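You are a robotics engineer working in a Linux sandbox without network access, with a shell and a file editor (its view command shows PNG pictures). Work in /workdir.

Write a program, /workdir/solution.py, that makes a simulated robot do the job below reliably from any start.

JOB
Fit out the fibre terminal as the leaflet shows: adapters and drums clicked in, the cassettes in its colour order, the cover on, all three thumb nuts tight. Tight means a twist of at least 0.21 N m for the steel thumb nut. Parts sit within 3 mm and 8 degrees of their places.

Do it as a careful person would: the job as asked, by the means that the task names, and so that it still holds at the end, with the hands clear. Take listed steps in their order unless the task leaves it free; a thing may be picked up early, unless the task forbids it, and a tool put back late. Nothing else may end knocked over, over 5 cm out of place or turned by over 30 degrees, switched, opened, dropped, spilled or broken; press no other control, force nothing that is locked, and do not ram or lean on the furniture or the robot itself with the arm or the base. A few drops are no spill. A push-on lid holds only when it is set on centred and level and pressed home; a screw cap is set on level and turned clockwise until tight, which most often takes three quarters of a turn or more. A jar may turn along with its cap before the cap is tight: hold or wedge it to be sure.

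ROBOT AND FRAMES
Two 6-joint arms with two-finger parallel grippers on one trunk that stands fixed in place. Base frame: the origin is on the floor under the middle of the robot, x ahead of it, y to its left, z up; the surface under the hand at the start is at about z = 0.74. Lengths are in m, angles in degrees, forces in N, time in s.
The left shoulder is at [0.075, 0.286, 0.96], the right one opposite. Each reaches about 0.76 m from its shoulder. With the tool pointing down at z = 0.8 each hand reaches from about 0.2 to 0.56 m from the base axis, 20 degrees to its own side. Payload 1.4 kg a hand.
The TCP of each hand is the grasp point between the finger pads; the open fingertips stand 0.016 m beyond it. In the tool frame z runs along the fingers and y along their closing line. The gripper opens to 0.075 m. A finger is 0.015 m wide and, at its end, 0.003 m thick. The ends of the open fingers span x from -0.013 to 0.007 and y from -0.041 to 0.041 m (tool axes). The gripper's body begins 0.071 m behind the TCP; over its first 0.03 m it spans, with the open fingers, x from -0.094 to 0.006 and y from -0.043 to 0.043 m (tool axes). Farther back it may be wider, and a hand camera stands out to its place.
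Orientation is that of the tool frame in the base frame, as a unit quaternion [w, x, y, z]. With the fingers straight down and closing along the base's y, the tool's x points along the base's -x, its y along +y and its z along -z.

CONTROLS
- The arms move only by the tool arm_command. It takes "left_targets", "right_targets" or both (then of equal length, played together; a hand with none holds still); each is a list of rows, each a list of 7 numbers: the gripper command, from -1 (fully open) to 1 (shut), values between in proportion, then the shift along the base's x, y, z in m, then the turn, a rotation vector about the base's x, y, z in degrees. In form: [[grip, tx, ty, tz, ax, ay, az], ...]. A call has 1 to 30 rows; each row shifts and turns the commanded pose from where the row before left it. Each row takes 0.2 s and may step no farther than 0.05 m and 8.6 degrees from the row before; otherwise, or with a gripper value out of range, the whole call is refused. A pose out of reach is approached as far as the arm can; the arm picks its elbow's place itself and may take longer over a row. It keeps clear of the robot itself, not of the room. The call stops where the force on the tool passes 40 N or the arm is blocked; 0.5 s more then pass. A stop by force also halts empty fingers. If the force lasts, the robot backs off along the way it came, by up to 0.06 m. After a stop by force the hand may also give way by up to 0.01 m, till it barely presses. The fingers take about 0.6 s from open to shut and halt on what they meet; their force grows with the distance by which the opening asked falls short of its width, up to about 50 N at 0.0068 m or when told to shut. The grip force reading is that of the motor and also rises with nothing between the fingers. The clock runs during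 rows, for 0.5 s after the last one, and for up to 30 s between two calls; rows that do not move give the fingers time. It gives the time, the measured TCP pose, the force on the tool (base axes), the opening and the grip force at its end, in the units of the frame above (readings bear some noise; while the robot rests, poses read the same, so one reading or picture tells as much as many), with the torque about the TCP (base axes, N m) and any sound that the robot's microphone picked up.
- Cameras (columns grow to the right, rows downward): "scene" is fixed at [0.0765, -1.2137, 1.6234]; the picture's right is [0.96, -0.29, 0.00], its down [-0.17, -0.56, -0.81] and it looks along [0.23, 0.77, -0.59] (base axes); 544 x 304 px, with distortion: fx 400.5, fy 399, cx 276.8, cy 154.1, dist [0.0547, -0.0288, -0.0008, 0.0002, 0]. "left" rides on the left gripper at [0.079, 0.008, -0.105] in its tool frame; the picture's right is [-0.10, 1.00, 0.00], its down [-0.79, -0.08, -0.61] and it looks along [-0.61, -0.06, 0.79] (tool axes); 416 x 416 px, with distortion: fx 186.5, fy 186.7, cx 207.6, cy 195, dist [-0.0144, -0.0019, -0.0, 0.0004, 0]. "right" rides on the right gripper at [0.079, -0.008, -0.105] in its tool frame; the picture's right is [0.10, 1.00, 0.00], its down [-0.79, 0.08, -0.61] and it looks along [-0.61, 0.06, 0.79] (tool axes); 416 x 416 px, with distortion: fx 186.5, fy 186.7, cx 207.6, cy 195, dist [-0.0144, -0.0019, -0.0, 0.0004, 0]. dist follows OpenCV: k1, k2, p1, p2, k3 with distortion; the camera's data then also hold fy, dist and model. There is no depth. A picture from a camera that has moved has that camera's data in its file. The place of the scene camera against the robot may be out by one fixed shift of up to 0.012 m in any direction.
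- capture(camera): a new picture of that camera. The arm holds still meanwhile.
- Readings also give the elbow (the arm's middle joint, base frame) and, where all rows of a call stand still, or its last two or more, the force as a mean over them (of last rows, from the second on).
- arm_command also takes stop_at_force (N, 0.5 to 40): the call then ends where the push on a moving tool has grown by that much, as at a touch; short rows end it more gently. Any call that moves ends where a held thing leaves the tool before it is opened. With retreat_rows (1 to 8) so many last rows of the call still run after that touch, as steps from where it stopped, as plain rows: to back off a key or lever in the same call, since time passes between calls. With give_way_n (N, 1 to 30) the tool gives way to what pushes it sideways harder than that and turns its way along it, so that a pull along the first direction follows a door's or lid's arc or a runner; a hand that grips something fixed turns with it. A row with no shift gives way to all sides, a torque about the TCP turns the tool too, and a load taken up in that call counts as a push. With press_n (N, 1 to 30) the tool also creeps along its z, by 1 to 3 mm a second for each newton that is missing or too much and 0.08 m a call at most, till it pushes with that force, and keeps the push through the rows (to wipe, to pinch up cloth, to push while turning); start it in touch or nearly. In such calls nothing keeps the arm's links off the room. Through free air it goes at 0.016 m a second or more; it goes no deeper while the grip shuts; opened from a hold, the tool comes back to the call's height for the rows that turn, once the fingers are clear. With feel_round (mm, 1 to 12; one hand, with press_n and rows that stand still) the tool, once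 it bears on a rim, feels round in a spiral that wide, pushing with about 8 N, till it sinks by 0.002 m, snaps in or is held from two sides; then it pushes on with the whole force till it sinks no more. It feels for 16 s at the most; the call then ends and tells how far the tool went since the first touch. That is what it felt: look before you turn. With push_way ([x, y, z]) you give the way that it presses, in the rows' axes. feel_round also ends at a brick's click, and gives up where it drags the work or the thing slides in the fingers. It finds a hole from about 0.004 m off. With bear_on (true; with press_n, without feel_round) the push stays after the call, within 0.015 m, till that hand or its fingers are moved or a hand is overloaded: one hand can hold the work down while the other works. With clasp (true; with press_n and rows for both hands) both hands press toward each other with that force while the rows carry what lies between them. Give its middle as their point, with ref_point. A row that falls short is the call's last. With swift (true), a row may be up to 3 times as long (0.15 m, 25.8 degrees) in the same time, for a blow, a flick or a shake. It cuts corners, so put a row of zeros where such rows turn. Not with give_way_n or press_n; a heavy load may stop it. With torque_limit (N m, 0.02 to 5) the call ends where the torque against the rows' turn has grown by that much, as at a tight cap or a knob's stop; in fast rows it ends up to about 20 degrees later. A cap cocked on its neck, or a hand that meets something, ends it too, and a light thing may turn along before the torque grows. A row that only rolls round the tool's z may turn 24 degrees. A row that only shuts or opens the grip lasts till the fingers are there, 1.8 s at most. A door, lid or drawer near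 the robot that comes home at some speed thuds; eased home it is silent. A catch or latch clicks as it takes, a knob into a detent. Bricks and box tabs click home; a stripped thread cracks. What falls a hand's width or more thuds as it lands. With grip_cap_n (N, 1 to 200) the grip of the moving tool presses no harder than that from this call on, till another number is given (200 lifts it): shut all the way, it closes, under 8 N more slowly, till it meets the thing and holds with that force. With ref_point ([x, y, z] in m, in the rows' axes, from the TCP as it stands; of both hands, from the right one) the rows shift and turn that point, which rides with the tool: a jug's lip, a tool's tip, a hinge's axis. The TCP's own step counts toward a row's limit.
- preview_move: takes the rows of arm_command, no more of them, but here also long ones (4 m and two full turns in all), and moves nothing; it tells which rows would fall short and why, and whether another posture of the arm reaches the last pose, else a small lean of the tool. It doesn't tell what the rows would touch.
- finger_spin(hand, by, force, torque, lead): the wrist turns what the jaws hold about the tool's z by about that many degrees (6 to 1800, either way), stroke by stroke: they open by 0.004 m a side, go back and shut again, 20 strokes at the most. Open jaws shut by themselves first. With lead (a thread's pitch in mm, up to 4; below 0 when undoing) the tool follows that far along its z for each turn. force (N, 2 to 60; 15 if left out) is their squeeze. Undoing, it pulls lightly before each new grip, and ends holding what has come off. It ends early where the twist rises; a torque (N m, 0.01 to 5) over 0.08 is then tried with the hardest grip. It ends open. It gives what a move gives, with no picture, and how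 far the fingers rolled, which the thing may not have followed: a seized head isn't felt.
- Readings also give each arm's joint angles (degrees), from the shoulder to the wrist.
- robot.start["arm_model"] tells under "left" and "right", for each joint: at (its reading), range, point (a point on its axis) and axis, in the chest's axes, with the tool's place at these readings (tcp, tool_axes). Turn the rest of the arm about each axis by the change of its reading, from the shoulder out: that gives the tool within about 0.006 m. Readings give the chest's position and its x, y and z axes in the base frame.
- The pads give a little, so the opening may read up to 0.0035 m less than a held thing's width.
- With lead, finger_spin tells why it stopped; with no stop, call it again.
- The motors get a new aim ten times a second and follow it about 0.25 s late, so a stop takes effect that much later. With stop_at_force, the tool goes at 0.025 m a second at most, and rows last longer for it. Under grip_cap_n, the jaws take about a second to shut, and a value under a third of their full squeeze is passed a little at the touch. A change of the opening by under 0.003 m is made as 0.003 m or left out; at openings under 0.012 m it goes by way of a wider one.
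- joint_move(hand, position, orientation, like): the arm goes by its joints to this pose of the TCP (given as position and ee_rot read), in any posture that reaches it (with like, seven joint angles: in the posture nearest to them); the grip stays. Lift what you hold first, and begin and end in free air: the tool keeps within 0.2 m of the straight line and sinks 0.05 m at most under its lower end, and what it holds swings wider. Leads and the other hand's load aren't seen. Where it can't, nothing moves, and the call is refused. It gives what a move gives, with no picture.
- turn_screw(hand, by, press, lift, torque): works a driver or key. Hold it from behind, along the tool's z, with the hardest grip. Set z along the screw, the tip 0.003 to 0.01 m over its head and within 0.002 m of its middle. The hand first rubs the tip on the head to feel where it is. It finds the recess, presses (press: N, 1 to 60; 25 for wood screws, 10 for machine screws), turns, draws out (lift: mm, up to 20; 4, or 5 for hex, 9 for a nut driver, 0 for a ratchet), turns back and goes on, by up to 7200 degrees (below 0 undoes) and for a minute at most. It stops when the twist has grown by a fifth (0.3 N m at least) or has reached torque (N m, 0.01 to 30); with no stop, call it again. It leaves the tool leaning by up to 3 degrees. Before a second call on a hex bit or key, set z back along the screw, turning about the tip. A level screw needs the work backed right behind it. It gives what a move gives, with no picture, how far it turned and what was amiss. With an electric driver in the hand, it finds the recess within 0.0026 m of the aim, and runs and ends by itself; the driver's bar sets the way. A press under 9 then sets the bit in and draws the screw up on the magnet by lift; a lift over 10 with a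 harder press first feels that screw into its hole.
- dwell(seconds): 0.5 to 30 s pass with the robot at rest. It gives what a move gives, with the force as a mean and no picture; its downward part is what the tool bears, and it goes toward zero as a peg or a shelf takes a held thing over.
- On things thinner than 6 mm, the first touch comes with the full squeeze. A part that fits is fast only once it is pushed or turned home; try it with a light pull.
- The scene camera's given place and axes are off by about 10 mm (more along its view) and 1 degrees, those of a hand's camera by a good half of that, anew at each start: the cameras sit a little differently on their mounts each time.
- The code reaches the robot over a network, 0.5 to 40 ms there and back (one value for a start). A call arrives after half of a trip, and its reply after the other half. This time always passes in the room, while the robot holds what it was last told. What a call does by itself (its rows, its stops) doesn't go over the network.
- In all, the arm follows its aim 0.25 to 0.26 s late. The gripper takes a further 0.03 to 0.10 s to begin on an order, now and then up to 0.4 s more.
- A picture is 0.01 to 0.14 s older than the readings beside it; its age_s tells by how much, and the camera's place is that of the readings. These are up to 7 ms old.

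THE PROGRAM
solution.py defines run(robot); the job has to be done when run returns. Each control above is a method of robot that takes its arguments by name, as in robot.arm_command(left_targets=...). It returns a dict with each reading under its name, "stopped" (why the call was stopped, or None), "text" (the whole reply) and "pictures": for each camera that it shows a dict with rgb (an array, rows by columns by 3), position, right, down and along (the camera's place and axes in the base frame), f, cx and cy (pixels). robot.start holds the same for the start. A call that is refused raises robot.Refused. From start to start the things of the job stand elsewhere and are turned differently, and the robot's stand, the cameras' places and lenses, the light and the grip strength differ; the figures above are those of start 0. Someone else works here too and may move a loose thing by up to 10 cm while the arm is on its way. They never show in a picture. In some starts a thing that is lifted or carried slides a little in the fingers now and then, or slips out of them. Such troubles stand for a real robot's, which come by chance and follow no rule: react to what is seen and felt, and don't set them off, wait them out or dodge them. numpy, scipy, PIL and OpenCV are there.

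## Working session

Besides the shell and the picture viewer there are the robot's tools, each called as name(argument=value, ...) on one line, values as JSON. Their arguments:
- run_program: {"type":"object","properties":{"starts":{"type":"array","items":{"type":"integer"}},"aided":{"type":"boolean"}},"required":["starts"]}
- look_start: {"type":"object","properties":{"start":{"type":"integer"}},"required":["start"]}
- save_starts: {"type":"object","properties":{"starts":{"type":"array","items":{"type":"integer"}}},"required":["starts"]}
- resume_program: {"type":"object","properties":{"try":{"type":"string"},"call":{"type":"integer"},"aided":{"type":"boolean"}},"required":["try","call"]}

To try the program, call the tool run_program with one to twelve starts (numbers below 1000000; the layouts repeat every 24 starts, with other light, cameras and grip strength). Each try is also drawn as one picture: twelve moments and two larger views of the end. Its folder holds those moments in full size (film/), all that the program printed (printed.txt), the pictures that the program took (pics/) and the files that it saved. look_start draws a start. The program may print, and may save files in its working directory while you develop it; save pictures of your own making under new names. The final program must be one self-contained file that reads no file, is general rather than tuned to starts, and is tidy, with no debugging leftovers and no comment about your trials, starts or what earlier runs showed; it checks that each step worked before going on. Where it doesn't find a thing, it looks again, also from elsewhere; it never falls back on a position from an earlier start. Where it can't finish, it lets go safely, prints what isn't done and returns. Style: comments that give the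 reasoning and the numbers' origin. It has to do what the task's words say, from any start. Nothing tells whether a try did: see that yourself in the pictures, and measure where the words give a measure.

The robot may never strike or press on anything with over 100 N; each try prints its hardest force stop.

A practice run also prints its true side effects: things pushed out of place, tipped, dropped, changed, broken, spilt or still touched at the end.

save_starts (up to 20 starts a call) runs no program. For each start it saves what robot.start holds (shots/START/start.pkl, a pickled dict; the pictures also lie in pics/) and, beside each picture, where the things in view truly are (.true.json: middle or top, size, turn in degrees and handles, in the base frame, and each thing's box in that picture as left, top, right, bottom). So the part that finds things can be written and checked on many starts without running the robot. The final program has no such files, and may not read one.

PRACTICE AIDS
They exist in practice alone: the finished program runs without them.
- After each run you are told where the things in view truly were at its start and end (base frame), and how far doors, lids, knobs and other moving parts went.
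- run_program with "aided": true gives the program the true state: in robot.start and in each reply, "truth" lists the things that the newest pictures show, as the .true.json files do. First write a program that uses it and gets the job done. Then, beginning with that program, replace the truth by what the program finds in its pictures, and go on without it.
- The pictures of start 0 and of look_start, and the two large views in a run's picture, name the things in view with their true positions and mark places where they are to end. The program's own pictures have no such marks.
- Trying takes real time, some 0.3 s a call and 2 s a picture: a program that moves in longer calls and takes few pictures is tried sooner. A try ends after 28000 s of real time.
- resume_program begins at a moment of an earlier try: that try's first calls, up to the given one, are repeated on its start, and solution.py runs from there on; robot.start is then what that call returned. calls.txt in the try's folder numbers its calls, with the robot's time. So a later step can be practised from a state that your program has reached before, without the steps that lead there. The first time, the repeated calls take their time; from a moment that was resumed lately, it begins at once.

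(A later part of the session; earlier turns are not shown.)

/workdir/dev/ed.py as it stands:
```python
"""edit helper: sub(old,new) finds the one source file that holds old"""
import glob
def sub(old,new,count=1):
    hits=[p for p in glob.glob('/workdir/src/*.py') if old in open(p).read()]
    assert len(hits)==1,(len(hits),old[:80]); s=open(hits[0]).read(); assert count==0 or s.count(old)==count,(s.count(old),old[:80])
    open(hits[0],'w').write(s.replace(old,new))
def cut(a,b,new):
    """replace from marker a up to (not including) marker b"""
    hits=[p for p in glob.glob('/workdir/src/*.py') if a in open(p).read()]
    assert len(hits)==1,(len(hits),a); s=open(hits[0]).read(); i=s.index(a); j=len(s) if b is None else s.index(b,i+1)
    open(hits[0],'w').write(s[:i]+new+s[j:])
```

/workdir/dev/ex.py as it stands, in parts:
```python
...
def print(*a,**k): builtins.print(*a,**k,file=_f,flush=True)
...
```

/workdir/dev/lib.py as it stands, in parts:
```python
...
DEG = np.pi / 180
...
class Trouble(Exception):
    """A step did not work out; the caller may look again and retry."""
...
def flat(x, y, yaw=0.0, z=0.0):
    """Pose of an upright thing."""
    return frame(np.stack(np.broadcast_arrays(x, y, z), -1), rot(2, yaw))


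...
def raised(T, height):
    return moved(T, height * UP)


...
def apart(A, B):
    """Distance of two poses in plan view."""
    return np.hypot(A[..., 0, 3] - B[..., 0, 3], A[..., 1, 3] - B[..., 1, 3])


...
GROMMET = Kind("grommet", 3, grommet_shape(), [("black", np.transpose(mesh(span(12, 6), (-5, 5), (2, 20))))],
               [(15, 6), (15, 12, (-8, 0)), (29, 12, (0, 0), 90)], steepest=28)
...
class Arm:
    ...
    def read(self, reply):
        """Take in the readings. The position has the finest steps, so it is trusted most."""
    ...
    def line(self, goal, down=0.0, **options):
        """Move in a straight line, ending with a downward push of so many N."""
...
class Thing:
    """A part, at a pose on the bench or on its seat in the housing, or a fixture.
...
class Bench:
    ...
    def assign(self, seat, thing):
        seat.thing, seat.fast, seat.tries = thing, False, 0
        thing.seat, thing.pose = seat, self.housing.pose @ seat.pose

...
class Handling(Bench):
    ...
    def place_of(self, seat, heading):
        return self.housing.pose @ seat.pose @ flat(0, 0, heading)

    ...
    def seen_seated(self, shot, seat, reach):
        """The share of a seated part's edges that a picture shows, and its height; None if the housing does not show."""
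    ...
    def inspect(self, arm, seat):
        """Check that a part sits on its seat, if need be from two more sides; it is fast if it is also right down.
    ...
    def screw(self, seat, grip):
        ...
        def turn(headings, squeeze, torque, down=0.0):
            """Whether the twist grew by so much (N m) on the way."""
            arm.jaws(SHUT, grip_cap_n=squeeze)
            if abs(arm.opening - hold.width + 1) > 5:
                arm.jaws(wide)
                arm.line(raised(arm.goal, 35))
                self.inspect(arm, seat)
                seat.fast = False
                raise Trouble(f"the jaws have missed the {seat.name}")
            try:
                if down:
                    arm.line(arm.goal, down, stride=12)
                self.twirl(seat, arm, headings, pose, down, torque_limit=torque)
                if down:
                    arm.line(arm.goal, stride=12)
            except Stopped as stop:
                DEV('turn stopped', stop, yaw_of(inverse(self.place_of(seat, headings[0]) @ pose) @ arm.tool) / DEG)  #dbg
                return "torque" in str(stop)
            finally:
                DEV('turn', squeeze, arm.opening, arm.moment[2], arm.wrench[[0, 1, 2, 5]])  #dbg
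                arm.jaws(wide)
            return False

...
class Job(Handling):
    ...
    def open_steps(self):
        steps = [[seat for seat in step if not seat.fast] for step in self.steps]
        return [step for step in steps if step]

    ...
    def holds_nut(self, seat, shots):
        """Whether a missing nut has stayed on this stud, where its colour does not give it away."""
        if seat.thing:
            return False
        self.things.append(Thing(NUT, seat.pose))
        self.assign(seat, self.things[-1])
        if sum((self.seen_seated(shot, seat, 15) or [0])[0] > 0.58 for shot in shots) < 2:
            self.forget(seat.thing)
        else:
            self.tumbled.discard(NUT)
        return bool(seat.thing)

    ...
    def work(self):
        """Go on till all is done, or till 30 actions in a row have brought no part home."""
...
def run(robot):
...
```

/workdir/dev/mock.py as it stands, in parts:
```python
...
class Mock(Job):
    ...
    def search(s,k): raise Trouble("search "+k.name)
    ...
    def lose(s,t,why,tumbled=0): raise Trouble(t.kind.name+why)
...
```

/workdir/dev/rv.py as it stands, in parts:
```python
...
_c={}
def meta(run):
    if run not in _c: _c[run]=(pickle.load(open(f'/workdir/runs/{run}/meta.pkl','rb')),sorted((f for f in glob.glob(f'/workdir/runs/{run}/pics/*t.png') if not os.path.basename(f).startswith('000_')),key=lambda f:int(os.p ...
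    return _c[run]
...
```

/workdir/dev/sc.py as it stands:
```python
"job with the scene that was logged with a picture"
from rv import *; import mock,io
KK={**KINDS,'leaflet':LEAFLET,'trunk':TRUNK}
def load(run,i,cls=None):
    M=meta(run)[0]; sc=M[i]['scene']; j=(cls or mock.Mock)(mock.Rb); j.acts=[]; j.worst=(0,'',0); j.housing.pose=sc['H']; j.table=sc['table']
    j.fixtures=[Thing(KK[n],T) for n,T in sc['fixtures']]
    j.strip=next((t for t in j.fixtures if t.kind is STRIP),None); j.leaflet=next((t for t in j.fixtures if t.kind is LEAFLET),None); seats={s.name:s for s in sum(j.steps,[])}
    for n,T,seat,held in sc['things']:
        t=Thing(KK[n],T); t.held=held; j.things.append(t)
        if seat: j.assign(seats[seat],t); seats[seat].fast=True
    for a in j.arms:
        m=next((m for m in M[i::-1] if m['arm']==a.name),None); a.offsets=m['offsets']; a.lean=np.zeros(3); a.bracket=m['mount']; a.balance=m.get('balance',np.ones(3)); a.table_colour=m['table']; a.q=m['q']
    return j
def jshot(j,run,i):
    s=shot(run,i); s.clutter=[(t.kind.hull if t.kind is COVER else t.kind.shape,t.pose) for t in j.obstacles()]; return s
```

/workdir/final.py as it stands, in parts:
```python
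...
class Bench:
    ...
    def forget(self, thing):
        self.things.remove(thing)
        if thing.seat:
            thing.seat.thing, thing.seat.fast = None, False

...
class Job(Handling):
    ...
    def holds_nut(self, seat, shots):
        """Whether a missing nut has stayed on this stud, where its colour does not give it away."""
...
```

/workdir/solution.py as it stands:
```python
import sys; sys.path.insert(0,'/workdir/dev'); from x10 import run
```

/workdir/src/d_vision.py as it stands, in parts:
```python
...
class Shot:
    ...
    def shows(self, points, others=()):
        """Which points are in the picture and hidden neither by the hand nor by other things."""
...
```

```bash
cd /workdir/dev; export OMP_NUM_THREADS=1; tail -8 mock.py; cat > mk.py <<'E'
"mock on logged first scenes: python mk.py [o] 026_start335 ..."
from sc import *; import re,io,time,rv,lib,traceback
def one(run,off):
    L=open(f'/workdir/runs/{run}/log.txt').read(); nxt=int(re.search(r'p(\d+)\] PLAN',L).group(1))+1
    j=load(run,nxt); rv._c.clear()
    if run.endswith('335'): next(t for t in j.things if t.kind is GROMMET and apart(t.pose,flat(529,-177))<30).pose=flat(724,138,-117*DEG)
    for a in j.arms:
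        a.offsets=a.offsets.copy()
        if off is not None: a.offsets[3]=off*DEG
    DEV.f=None if 'v' in sys.argv else io.StringIO(); t=time.time(); msgs=[]; lib.print=lambda *a: msgs.append(str(a[-1])); DEV.crash=lambda: (print(traceback.format_exc()),sys.exit())
    j.work(); print(run[-3:],int(run[-3:])%24,off,f'{time.time()-t:.0f}s',len(j.acts),' '.join(j.acts)[:int(os.environ.get('W',200))],j.worst,[s.name for s in sum(j.open_steps(),[])][:1],set(msgs) or '',flush=True)
for r in sys.argv[1:]:
    if '_' in r: one(os.path.basename(r),6 if 'o' in sys.argv else -5 if 'n' in sys.argv else None)
E
(timeout 570 python mk.py 026_start335 026_start338 026_start342 026_start348 026_start343 > m1.out 2>&1 &); timeout 570 python mk.py o 026_start335 026_start338 026_start342 026_start348 026_start343 > m2.out 2>&1; cat m1.out m2.out
```

```text
    return j
if __name__=='__main__':
    v='v' in sys.argv
    for st in [int(a) for a in sys.argv[1:] if a.isdigit()]:
        j=setup(st); DEV.f=None if v else io.StringIO(); t=time.time(); msgs=[]; lib.print=lambda *a: msgs.append(str(a[-1])); DEV.crash=lambda: (print(traceback.format_exc()),sys.exit())
        for a in j.arms: a.offsets[3]=DEG*(6*('o' in sys.argv)-5*('n' in sys.argv))
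        j.work()
        print(st,f'{time.time()-t:.0f}s',' '.join(j.acts)[:260],j.worst,[s.name for s in sum(j.open_steps(),[])][:1],set(msgs) or '',flush=True)
335 23 None 26s 28 s:grada r:cocov s:grgro r:cocov s:grgro s:thnut s:thnut r:cocov s:cocov H68/-30 H38/100 H48/40 r:blcas r:orcas r:orcas r:orcas r:grcas r:brcas H43/50 s:drdru s:grgro H82/-70 r:grgro s:grgro H300/90 s: (5.1, 'left cover nut', 16) [] 
338 2 None 18s 12 H32/0 s:grada s:cocov H43/10 s:grada s:spspl r:grcas s:grcas H77/-70 H52/-40 s:drdru s:thnut (5.9, 'left cover nut', 16) [] 
342 6 None 16s 16 s:grada H38/90 r:grcas r:grcas r:brcas s:drdru H220/-90 r:drdru r:drdru s:drdru s:grgro s:grgro r:cocov s:cocov s:thnut s:thnut (5.6, 'orange cassette', 35) [] 
348 12 None 20s 17 r:orcas r:orcas s:grcas s:orcas s:blada H101/0 s:blada r:brcas r:brcas H86/90 s:cacap s:drdru s:grgro s:grgro H161/-10 s:cocov s:thnut (5.6, 'brown cassette', 35) [] 
335 23 6 23s 28 s:grada r:cocov s:grgro r:cocov s:grgro s:thnut s:thnut r:cocov s:cocov H68/-30 H38/100 H48/40 r:blcas r:orcas r:orcas r:orcas r:grcas r:brcas H43/50 s:drdru s:grgro H82/-70 r:grgro s:grgro H300/90 s: (5.1, 'left cover nut', 16) [] 
338 2 6 18s 13 H32/0 s:grada r:cocov s:cocov H43/10 s:grada s:spspl r:grcas s:grcas H77/-70 H52/-40 s:drdru s:thnut (5.9, 'left cover nut', 16) [] 
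342 6 6 15s 16 s:grada H38/90 r:grcas r:grcas r:brcas s:drdru H220/-90 r:drdru r:drdru s:drdru s:grgro s:grgro r:cocov s:cocov s:thnut s:thnut (5.7, 'right cover nut', 16) [] 
348 12 6 22s 17 r:orcas r:orcas s:grcas s:orcas s:blada H101/0 s:blada r:brcas r:brcas H86/90 s:cacap s:drdru s:grgro s:grgro H161/-10 s:cocov s:thnut (5.6, 'brown cassette', 35) [] 
343 7 6 37s 35 s:grada s:grada s:thnut H48/10 s:grada s:grada s:grada s:grgro s:thnut H26/-30 r:brcas H32/-70 H43/-10 H43/-70 H38/-10 H77/-80 H16/-10 r:orcas H32/50 H51/20 s:drdru H38/-40 H0/-80 H75/-40 s:drdru H342 (5.6, 'orange cassette', 35) [] 
```

```bash
cd /workdir/dev; export OMP_NUM_THREADS=1; cat m1.out | tail -1; cat > t81.py <<'E'
from sc import *; import io
def test(run,ids,name):
    j=load(run,ids[0],Job); DEV.f=io.StringIO()
    seats={s.name:s for s in sum(j.steps,[])}
    for n in name:
        s=seats[n]
        if s.thing: j.forget(s.thing)
        DEV.f=io.StringIO(); r=j.holds_nut(s,[jshot(j,run,i) for i in ids])
        print(run,ids,n,r,[l.split(']',1)[1].split('nut')[1] for l in DEV.f.getvalue().splitlines() if 'INSPECT' in l])
test('026_start342',[299,300,301],['left cover nut','right cover nut'])
for r in ('026_start348',):
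    os.system(f'grep -E "TROUBLE|PLAN" ../runs/{r}/log.txt | tail -25 | cut -c1-110')
E
python t81.py; python -m pyflakes ../final.py 2>&1 | head
```

```text
343 7 None 42s 35 s:grada s:grada s:thnut H48/10 s:grada s:grada s:grada s:grgro s:thnut H26/-30 r:brcas H32/-70 H43/-10 H43/-70 H38/-10 H77/-80 H16/-10 r:orcas H32/50 H51/20 s:drdru H38/-40 H0/-80 H75/-40 s:drdru H342 (5.6, 'orange cassette', 35) [] 
[2053s c1487 p273] PLAN place [537  20 -99   2   1] -> [537  40 -99   0   0] 21.36 all 6562
[2053s c1487 p273] PLAN slide right 42 2 2
[2098s c1505 p276] PLAN place [539  40 -98   0   0] -> [ 539   20 -108    0    0] 38.28 all 6616
[2098s c1505 p276] PLAN slide right 42 2 2
[2121s c1522 p279] TROUBLE the thumb nut cannot be got hold of
[2139s c1531 p282] PLAN fit right cover nut right 16 1.18 4.23
[2679s c1762 p330] TROUBLE the thumb nut is not to be seen
[2794s c1819 p348] PLAN stage thumb nut left 24 [386 236   0  13   0] -> [489 300  75   0   0] 12.17
[2818s c1822 p349] TROUBLE the thumb nut is not where it was
[2832s c1831 p352] PLAN stage thumb nut left -24 [303 114  -6  13   0] -> [389 375  75   0   0] 10.84
[2867s c1848 p354] TROUBLE the thumb nut was not gripped properly
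[2955s c1905 p372] PLAN stage thumb nut right 46 [ 311 -629  -45   13    0] -> [ 339 -550   15    0    0] 10.4
[2981s c1920 p374] TROUBLE the thumb nut was not gripped properly
[2995s c1930 p377] PLAN stage thumb nut right 46 [ 318 -630  -65   13    0] -> [ 389 -575   45    0    0] 9.96
[3021s c1946 p379] TROUBLE the thumb nut was not gripped properly
[3034s c1956 p382] PLAN stage thumb nut right 24 [ 330 -630  -55   15    0] -> [ 389 -550   30    0    0] 9.87
[3058s c1973 p384] TROUBLE the thumb nut was not gripped properly
[3071s c1983 p387] PLAN stage thumb nut right 46 [ 324 -632  174   13    0] -> [ 339 -550   15    0    0] 9.58
[3097s c2000 p389] TROUBLE the thumb nut was not gripped properly
[3109s c2009 p392] PLAN stage thumb nut right 24 [ 330 -630 -169   17    0] -> [ 339 -550   15    0    0] 10.1
[3120s c2012 p393] TROUBLE the thumb nut is not where it was
[3132s c2021 p396] PLAN stage thumb nut right 24 [ 318 -630  -94   13    0] -> [ 414 -550   45    0    0] 10.3
[3159s c2037 p398] TROUBLE the thumb nut was not gripped properly
[3172s c2047 p401] PLAN stage thumb nut right 12 [ 324 -630 -169   13    0] -> [ 389 -550   30    0    0] 10.2
[3195s c2063 p403] TROUBLE the thumb nut was not gripped properly
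026_start342 [299, 300, 301] left cover nut True [' [ 0.3 -0.1  4.7  0.2  2.8 -0. ] 0.83', ' [ 0.1 -0.3  4.8  0.5  0.2  0. ] 0.9', ' [ 0.3 -0.2  6.   0.7  2.8 -0. ] 0.89']
026_start342 [299, 300, 301] right cover nut False [' [ 0.1  0.   6.3 -0.2 -0.3 -0. ] 0.93', ' [-0.  0. -1.  0.  0.  0.] 0.0', ' [-0.  0. -1.  0.  0.  0.] 0.0']
python3.13: No module named pyflakes
```

```bash
cd /workdir/dev; export OMP_NUM_THREADS=1; cat > t81.py <<'E'
from sc import *; import io,rv
for run in ('026_start343','026_start325','026_start333','026_start337','026_start342'):
    M=meta(run)[0]; out=[]
    for i,m in enumerate(M):
        if not m['scene']: continue
        T=m['scene']['things']; seated={s for _,_,s,_ in T if s}
        if any(h for *_,h in T): continue
        for n,need in (('stack nut','brown cassette'),('left cover nut','cover'),('right cover nut','cover')):
            if need in seated and n not in seated:
                j=load(run,i,Job); s=next(s for s in sum(j.steps,[]) if s.name==n); sh=jshot(j,run,i)
                if not sh.shows(j.place_of(s,0)[None,:3,3])[0]: continue
                j.things.append(Thing(NUT,s.pose)); j.assign(s,j.things[-1]); DEV.f=io.StringIO(); r=j.seen_seated(sh,s,15)
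                if r: out.append(f'{i}{n[0]}:{r[0]:.2f}')
    print(run,' '.join(out),flush=True); rv._c.clear()
E
timeout 500 python t81.py
```

```text
026_start343 164s:0.49 165s:0.43 166s:0.54 167s:0.38 312l:0.49 326l:0.29 339l:0.40 341l:0.40 342l:0.47
026_start325 152s:0.46 153s:0.52 154s:0.49 155s:0.54 165s:0.49 166s:0.42 167s:0.53 282r:0.30 291r:0.21 293l:0.17 293r:0.34 294r:0.34 295r:0.31
026_start333 166s:0.45 170s:0.57 171s:0.40 241l:0.32 242r:0.48 248l:0.30 249l:0.21 250l:0.18 251l:0.20 252l:0.18 253l:0.19 254l:0.23 255l:0.19 256l:0.22 257l:0.21 258l:0.26 259l:0.21 260l:0.21 261l:0.30 262l:0.25 267l:0.74
026_start337 138s:0.52 139s:0.52 140s:0.52 141s:0.55 275r:0.39 296r:0.34
026_start342 136s:0.53 137s:0.57 138s:0.62 251l:0.36 258l:0.28 259l:0.26 260l:0.18 261l:0.30 262l:0.23 263l:0.25 264l:0.28 265l:0.28 266l:0.23 267l:0.25 268l:0.26 269l:0.24 270l:0.22 271l:0.35 272l:0.27 299l:0.83 300l:0.91 301l:0.89 302l:0.83 312l:0.85 326l:0.81 327l:0.87 329l:0.89 330l:0.81 331l:0.79 333l:0.78 351l:0.84 356l:0.85
```

```bash
cd /workdir/runs; for k in "stack nut" "cover nut"; do cat 024_*/log.txt 025_*/log.txt 026_*/log.txt | grep "INSPECT.*$k" | awk '{print $NF}' | sort -n | tr '\n' ' ' | cut -c1-300; echo; done; for k in adapter splitter cassette capsule drum grommet "INSPECT cover"; do echo $k $(cat 024_*/log.txt 025_*/log.txt 026_*/log.txt | grep INSPECT | grep "$k" | awk '{print $NF}' | sort -n | head -12 | tr '\n' ' '); done
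```

```text
0.6 0.65 0.66 0.68 0.68 0.69 0.69 0.7 0.7 0.7 0.71 0.71 0.72 0.72 0.72 0.73 0.73 0.74 0.74 0.74 0.74 0.75 0.75 0.75 0.75 0.76 0.76 0.76 0.76 0.76 0.76 0.77 0.77 0.78 0.81 

0.6 0.67 0.68 0.68 0.68 0.7 0.71 0.74 0.74 0.75 0.75 0.76 0.76 0.76 0.77 0.77 0.78 0.78 0.78 0.78 0.78 0.79 0.79 0.79 0.8 0.8 0.8 0.8 0.8 0.8 0.8 0.81 0.82 0.82 0.83 0.83 0.84 0.84 0.84 0.85 0.85 0.86 0.86 0.86 0.86 0.87 0.87 0.87 0.87 0.88 0.88 0.88 0.89 0.89 0.89 0.89 0.91 0.93 0.93 0.93 0.94 

adapter 0.85 0.86 0.86 0.86 0.87 0.87 0.88 0.89 0.89 0.89 0.89 0.89
splitter 0.78 0.8 0.81 0.83 0.84 0.84 0.85 0.85 0.86 0.86 0.87 0.87
cassette 0.56 0.62 0.62 0.64 0.64 0.64 0.65 0.66 0.66 0.67 0.67 0.67
capsule 0.36 0.53 0.54 0.6 0.61 0.62 0.66 0.67 0.67 0.68 0.68 0.69
drum 0.66 0.67 0.69 0.7 0.7 0.71 0.71 0.72 0.73 0.73 0.74 0.74
grommet 0.71 0.73 0.76 0.77 0.78 0.8 0.83 0.84 0.84 0.85 0.85 0.85
INSPECT cover 0.72 0.74 0.74 0.79 0.79 0.8 0.8 0.8 0.8 0.81 0.81 0.82
```

```bash
cd /workdir/dev; cat > /tmp/e.py <<'E'
from ed import *
sub('''                arm.line(raised(arm.goal, 35))
                self.inspect(arm, seat)
                seat.fast = False
                raise Trouble(f"the jaws have missed the {seat.name}")
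''','''                self.lose(seat.thing, "is not between the jaws", tumbled=True)
''')
sub('''        """Whether a missing nut has stayed on this stud, where its colour does not give it away."""
''','''        """Whether a missing nut has stayed on this stud, where its colour does not give it away.
        Up to 0.6 of its edges are found on a bare stud, too."""
''')
sub('''        if sum((self.seen_seated(shot, seat, 15) or [0])[0] > 0.58 for shot in shots) < 2:''','''        if np.mean(sorted((self.seen_seated(shot, seat, 15) or [0])[0] for shot in shots)[1:]) < 0.63:''')
E
PYTHONPATH=.:$PYTHONPATH python /tmp/e.py; ../build; cat x7.py; cat ../build; sed -n 1,120p ../src/d_vision.py
```

```text
from lib import *; import lib,os
N=int(os.getcwd().split('start')[-1].split('/')[0]) if 'start' in os.getcwd() else 0
CAP=3700
def hook(job):
    adv=job.advance; last=[0,0]; crash=DEV.crash; n=[0]
    def advance(s):
        c=sum(x.fast for st in job.steps for x in st)
        if c>last[0]: last[:]=c,DEV.clock
        if DEV.clock>CAP or DEV.clock>last[1]+750: raise KeyboardInterrupt
        adv(s)
    def crashed():
        crash(); n[0]+=1
        if n[0]>2: raise KeyboardInterrupt
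    job.advance=advance; DEV.crash=crashed
def run(robot):
    DEV.hook=hook; lib.print=lambda *a: None
    try: lib.run(robot)
    except KeyboardInterrupt: DEV.save()
    print(round(DEV.clock),[s.name for s in sum(DEV.J.open_steps(),[])])
#!/bin/bash
# dev/lib.py: all parts with the debug lines; final.py: without them
cd /workdir; (echo "import sys; sys.path.insert(0,'/workdir/dev'); from devtools import DEV"; cat src/[a-z]_*.py) > dev/lib.py
cat src/[a-z]_*.py | grep -v '#dbg' > final.py


# ---------------------------------------------------------------- pictures

# Spreads (mm, radians) of what is known about a pose before a picture is fitted.
UNKNOWN = np.array([50, 50, 50, 0.3, 0.3, 0.3])
STANDING = np.array([50, 50, 1.0, 0.004, 0.004, 1.0])
LEANING = np.array([50, 50, 1.0, 0.15, 0.15, 1.0])
TABLE_COLOUR = np.array([160.0, 183, 190])  # in white light
# What will do to know a part again from close by, where the hand shades it and steel mirrors the hand.
AKIN = dict(orange="warm", brown="warm", yellow="warm", steel="grey")


class Shot:
    """One picture of a hand camera, with the state of its arm and the known things that hide the table."""

    def __init__(self, picture, arm, clutter=()):
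        self.clutter = clutter
        self.rgb = np.ascontiguousarray(picture["rgb"])
        self.size = np.array(self.rgb.shape[1::-1])
        self.focal = np.array([picture["f"], picture["fy"]])
        self.centre = np.array([picture["cx"], picture["cy"]])
        self.lens = np.array(picture["dist"], float)
        self.arm, self.q, self.opening = arm, arm.q.copy(), arm.opening
        self.refresh()

    def refresh(self):
        """Work out the camera's place anew, from what is now known about the arm."""
        self.tool = self.arm.true_pose(self.q)
        self.pose = self.tool @ self.arm.mount
        self._fingers = self._grain = self._image = self._colours = None

    @property
    def reddened(self):
        """Whether the camera's cast makes the red run over even on the table."""
        return self.arm.balance[0] < 0.65

    @property
    def image(self):
        if self._image is None:
            # A channel that has run over may be as bright as the others.
            image = (self.rgb * self.arm.balance).astype(np.float32)
            full = np.repeat(image.max(2, keepdims=True), 3, 2)
            if self.reddened:  # red then follows from the other two, as it does for the table and for yellow
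                step = cv2.GaussianBlur(image[..., 1] - image[..., 2], (0, 0), 1)
                full[..., 0] = np.maximum(image[..., 0], image[..., 1] + np.minimum(0.6 * step, 3.3 * step))
            self._image = cv2.GaussianBlur(np.where(self.rgb > 250, full, image), (0, 0), 0.6)
        return self._image

    def ground(self):
        """Logarithms of the colours on the near part of the table, where no known thing hides it."""
        points = patch(np.arange(300, 760, 8), span(560, 8), 0)
        points = points[np.linalg.norm(points - self.pose[:3, 3], axis=1) < 2 * self.pose[2, 3]]
        u, v = self.pixels(points[self.shows(points, self.clutter)]).astype(int).T
        return np.log(self.image[v, u] + 10)

    def white_balance(self):
        """Gains that undo the camera's colour cast. The table is the bluest of the large surfaces."""
        light = self.ground()
        light = light[light[:, 1] > np.median(light[:, 1]) - 0.4]
        order = np.argsort(light[:, 2] - light[:, 0])
        table = np.median(light[order[int(0.65 * len(order)):int(0.9 * len(order))]], 0)
        # Where the table's red runs over, its shaded parts tell how much that is.
        r, g, b = (np.log(np.exp(light) - 9) - np.log(np.exp(table) - 9)).T
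        shaded = (abs(b - g) < 0.04) & (r < -0.03)
        if np.exp(table[0]) > 258 and shaded.any():
            table[0] += np.median((r - g)[shaded])
        gains = (TABLE_COLOUR - 10) / (np.exp(table) - 10)
        return gains / gains.prod() ** (1 / 3)

    @property
    def fingers(self):
        """Mask of the pixels that the hand itself takes up."""
        if self._fingers is None:
            mask = np.zeros(self.rgb.shape[:2], np.uint8)
            for piece in hand_pieces(self.opening):
                corners = np.clip(self.pixels(apply(self.tool, piece)), -2000, 2000)
                cv2.fillConvexPoly(mask, cv2.convexHull((corners * 8).astype(np.int32)), 1, shift=3)
            self._fingers = cv2.dilate(mask, np.ones((3, 3))) > 0
        return self._fingers

    @property
    def grain(self):
        """Edge normals as complex numbers of twice their angle, of size near 1 at a clear edge."""
        if self._grain is None:
            gx, gy = (cv2.Sobel(self.image, -1, *d, scale=1 / 8) for d in ((1, 0), (0, 1)))
            xx, yy, xy = (cv2.GaussianBlur(g.mean(2), (0, 0), 0.5) for g in (gx * gx, gy * gy, gx * gy))
            faint = 4.0  # grey levels a pixel; the grain of a bare surface stays below it
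            self._grain = (xx - yy + 2j * xy) / (xx + yy + faint ** 2) * ~self.fingers
        return self._grain

    @property
    def colours(self):
        """Masks of the colours, judged against the blue of the table to undo cast and exposure.

        The limits part the clusters that the parts' pixels form, from full glare to shade.
        """
        if self._colours is None:
            light, ground = np.log(self.image + 10), self.ground()
            r, g, b = ground.T
            table = ground[(b - r > 0.06) & (b - r < 0.35) & (abs(2 * g - r - b - 0.09) < 0.1) & (g > 4.4)]
            if len(table) > 150:
                self.arm.table_colour = np.median(table[table[:, 1] >= np.percentile(table[:, 1], 40)], 0)
            r, g, b = np.moveaxis(light - self.arm.table_colour, -1, 0)
            cool, lime, bright = b - r, g - (r + b) / 2, (r + g + b) / 3
            warm = cool < -0.32
            green = ~warm & (lime > 0.09 + 0.3 * np.maximum(cool, 0))
            blue = ~green & (cool > 0.03) & ((lime < 0.12 * cool - 0.045) | (cool > 0.5))
            R, G, B = np.moveaxis(np.exp(light - self.arm.table_colour) * TABLE_COLOUR, -1, 0)
            yellow = warm & (G - B > 0.62 * (R - B)) & (bright > 0.1 + 0.6 * cool)
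            red, dull = (cool < -0.38) & ~yellow, bright < 0.45 * cool - 0.03
            plain = ~green & ~blue & (cool > -0.38)
            either = self.reddened & warm & (self.rgb[..., 0] > 250)  # without their red, these look like yellow
            self._colours = dict(
                green=green | either, blue=blue, yellow=yellow, orange=red & ~dull | either, brown=red & dull,
                black=plain & (bright < np.where(cool < -0.06, -0.28, -0.6)),
                pale=plain & ~yellow & (cool < -0.09) & (bright > -0.28),
                table=plain & (cool > -0.08) & (bright > -0.45))
            self._colours.update(steel=self._colours["pale"], warm=warm, plain=plain, grey=plain & (cool < -0.07),
                                 light=plain & (cool < -0.07) & (bright > -0.6))
```

```bash
cd /workdir/dev; sed -i 's/^CAP=3700/CAP=4300/' x7.py; cp /tmp/stub7.py /workdir/solution.py; cat ../solution.py; export OMP_NUM_THREADS=1; timeout 200 python mk.py 026_start338; python - <<'E'
import ast,builtins,sys
src=open('/workdir/final.py').read(); t=ast.parse(src)
import symtable
top=symtable.symtable(src,'f','exec'); g={s.get_name() for s in top.get_symbols() if s.is_assigned() or s.is_imported() or s.is_namespace()}
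def walk(tb):
    for s in tb.get_symbols():
        if s.is_global() and s.is_referenced() and s.get_name() not in g and not hasattr(builtins,s.get_name()): print('undefined',s.get_name(),tb.get_name())
    for c in tb.get_children(): walk(c)
walk(top)
import re
names=set(re.findall(r'def (\w+)',src))|{n for n in g}
for n in sorted(names):
    if len(re.findall(r'\b'+n+r'\b',src))<2: print('unused',n)
E
```

```text
import sys; sys.path.insert(0,'/workdir/dev'); from x7 import run
338 2 None 17s 12 H32/0 s:grada s:cocov H43/10 s:grada s:spspl r:grcas s:grcas H77/-70 H52/-40 s:drdru s:thnut (5.9, 'left cover nut', 16) [] 
```

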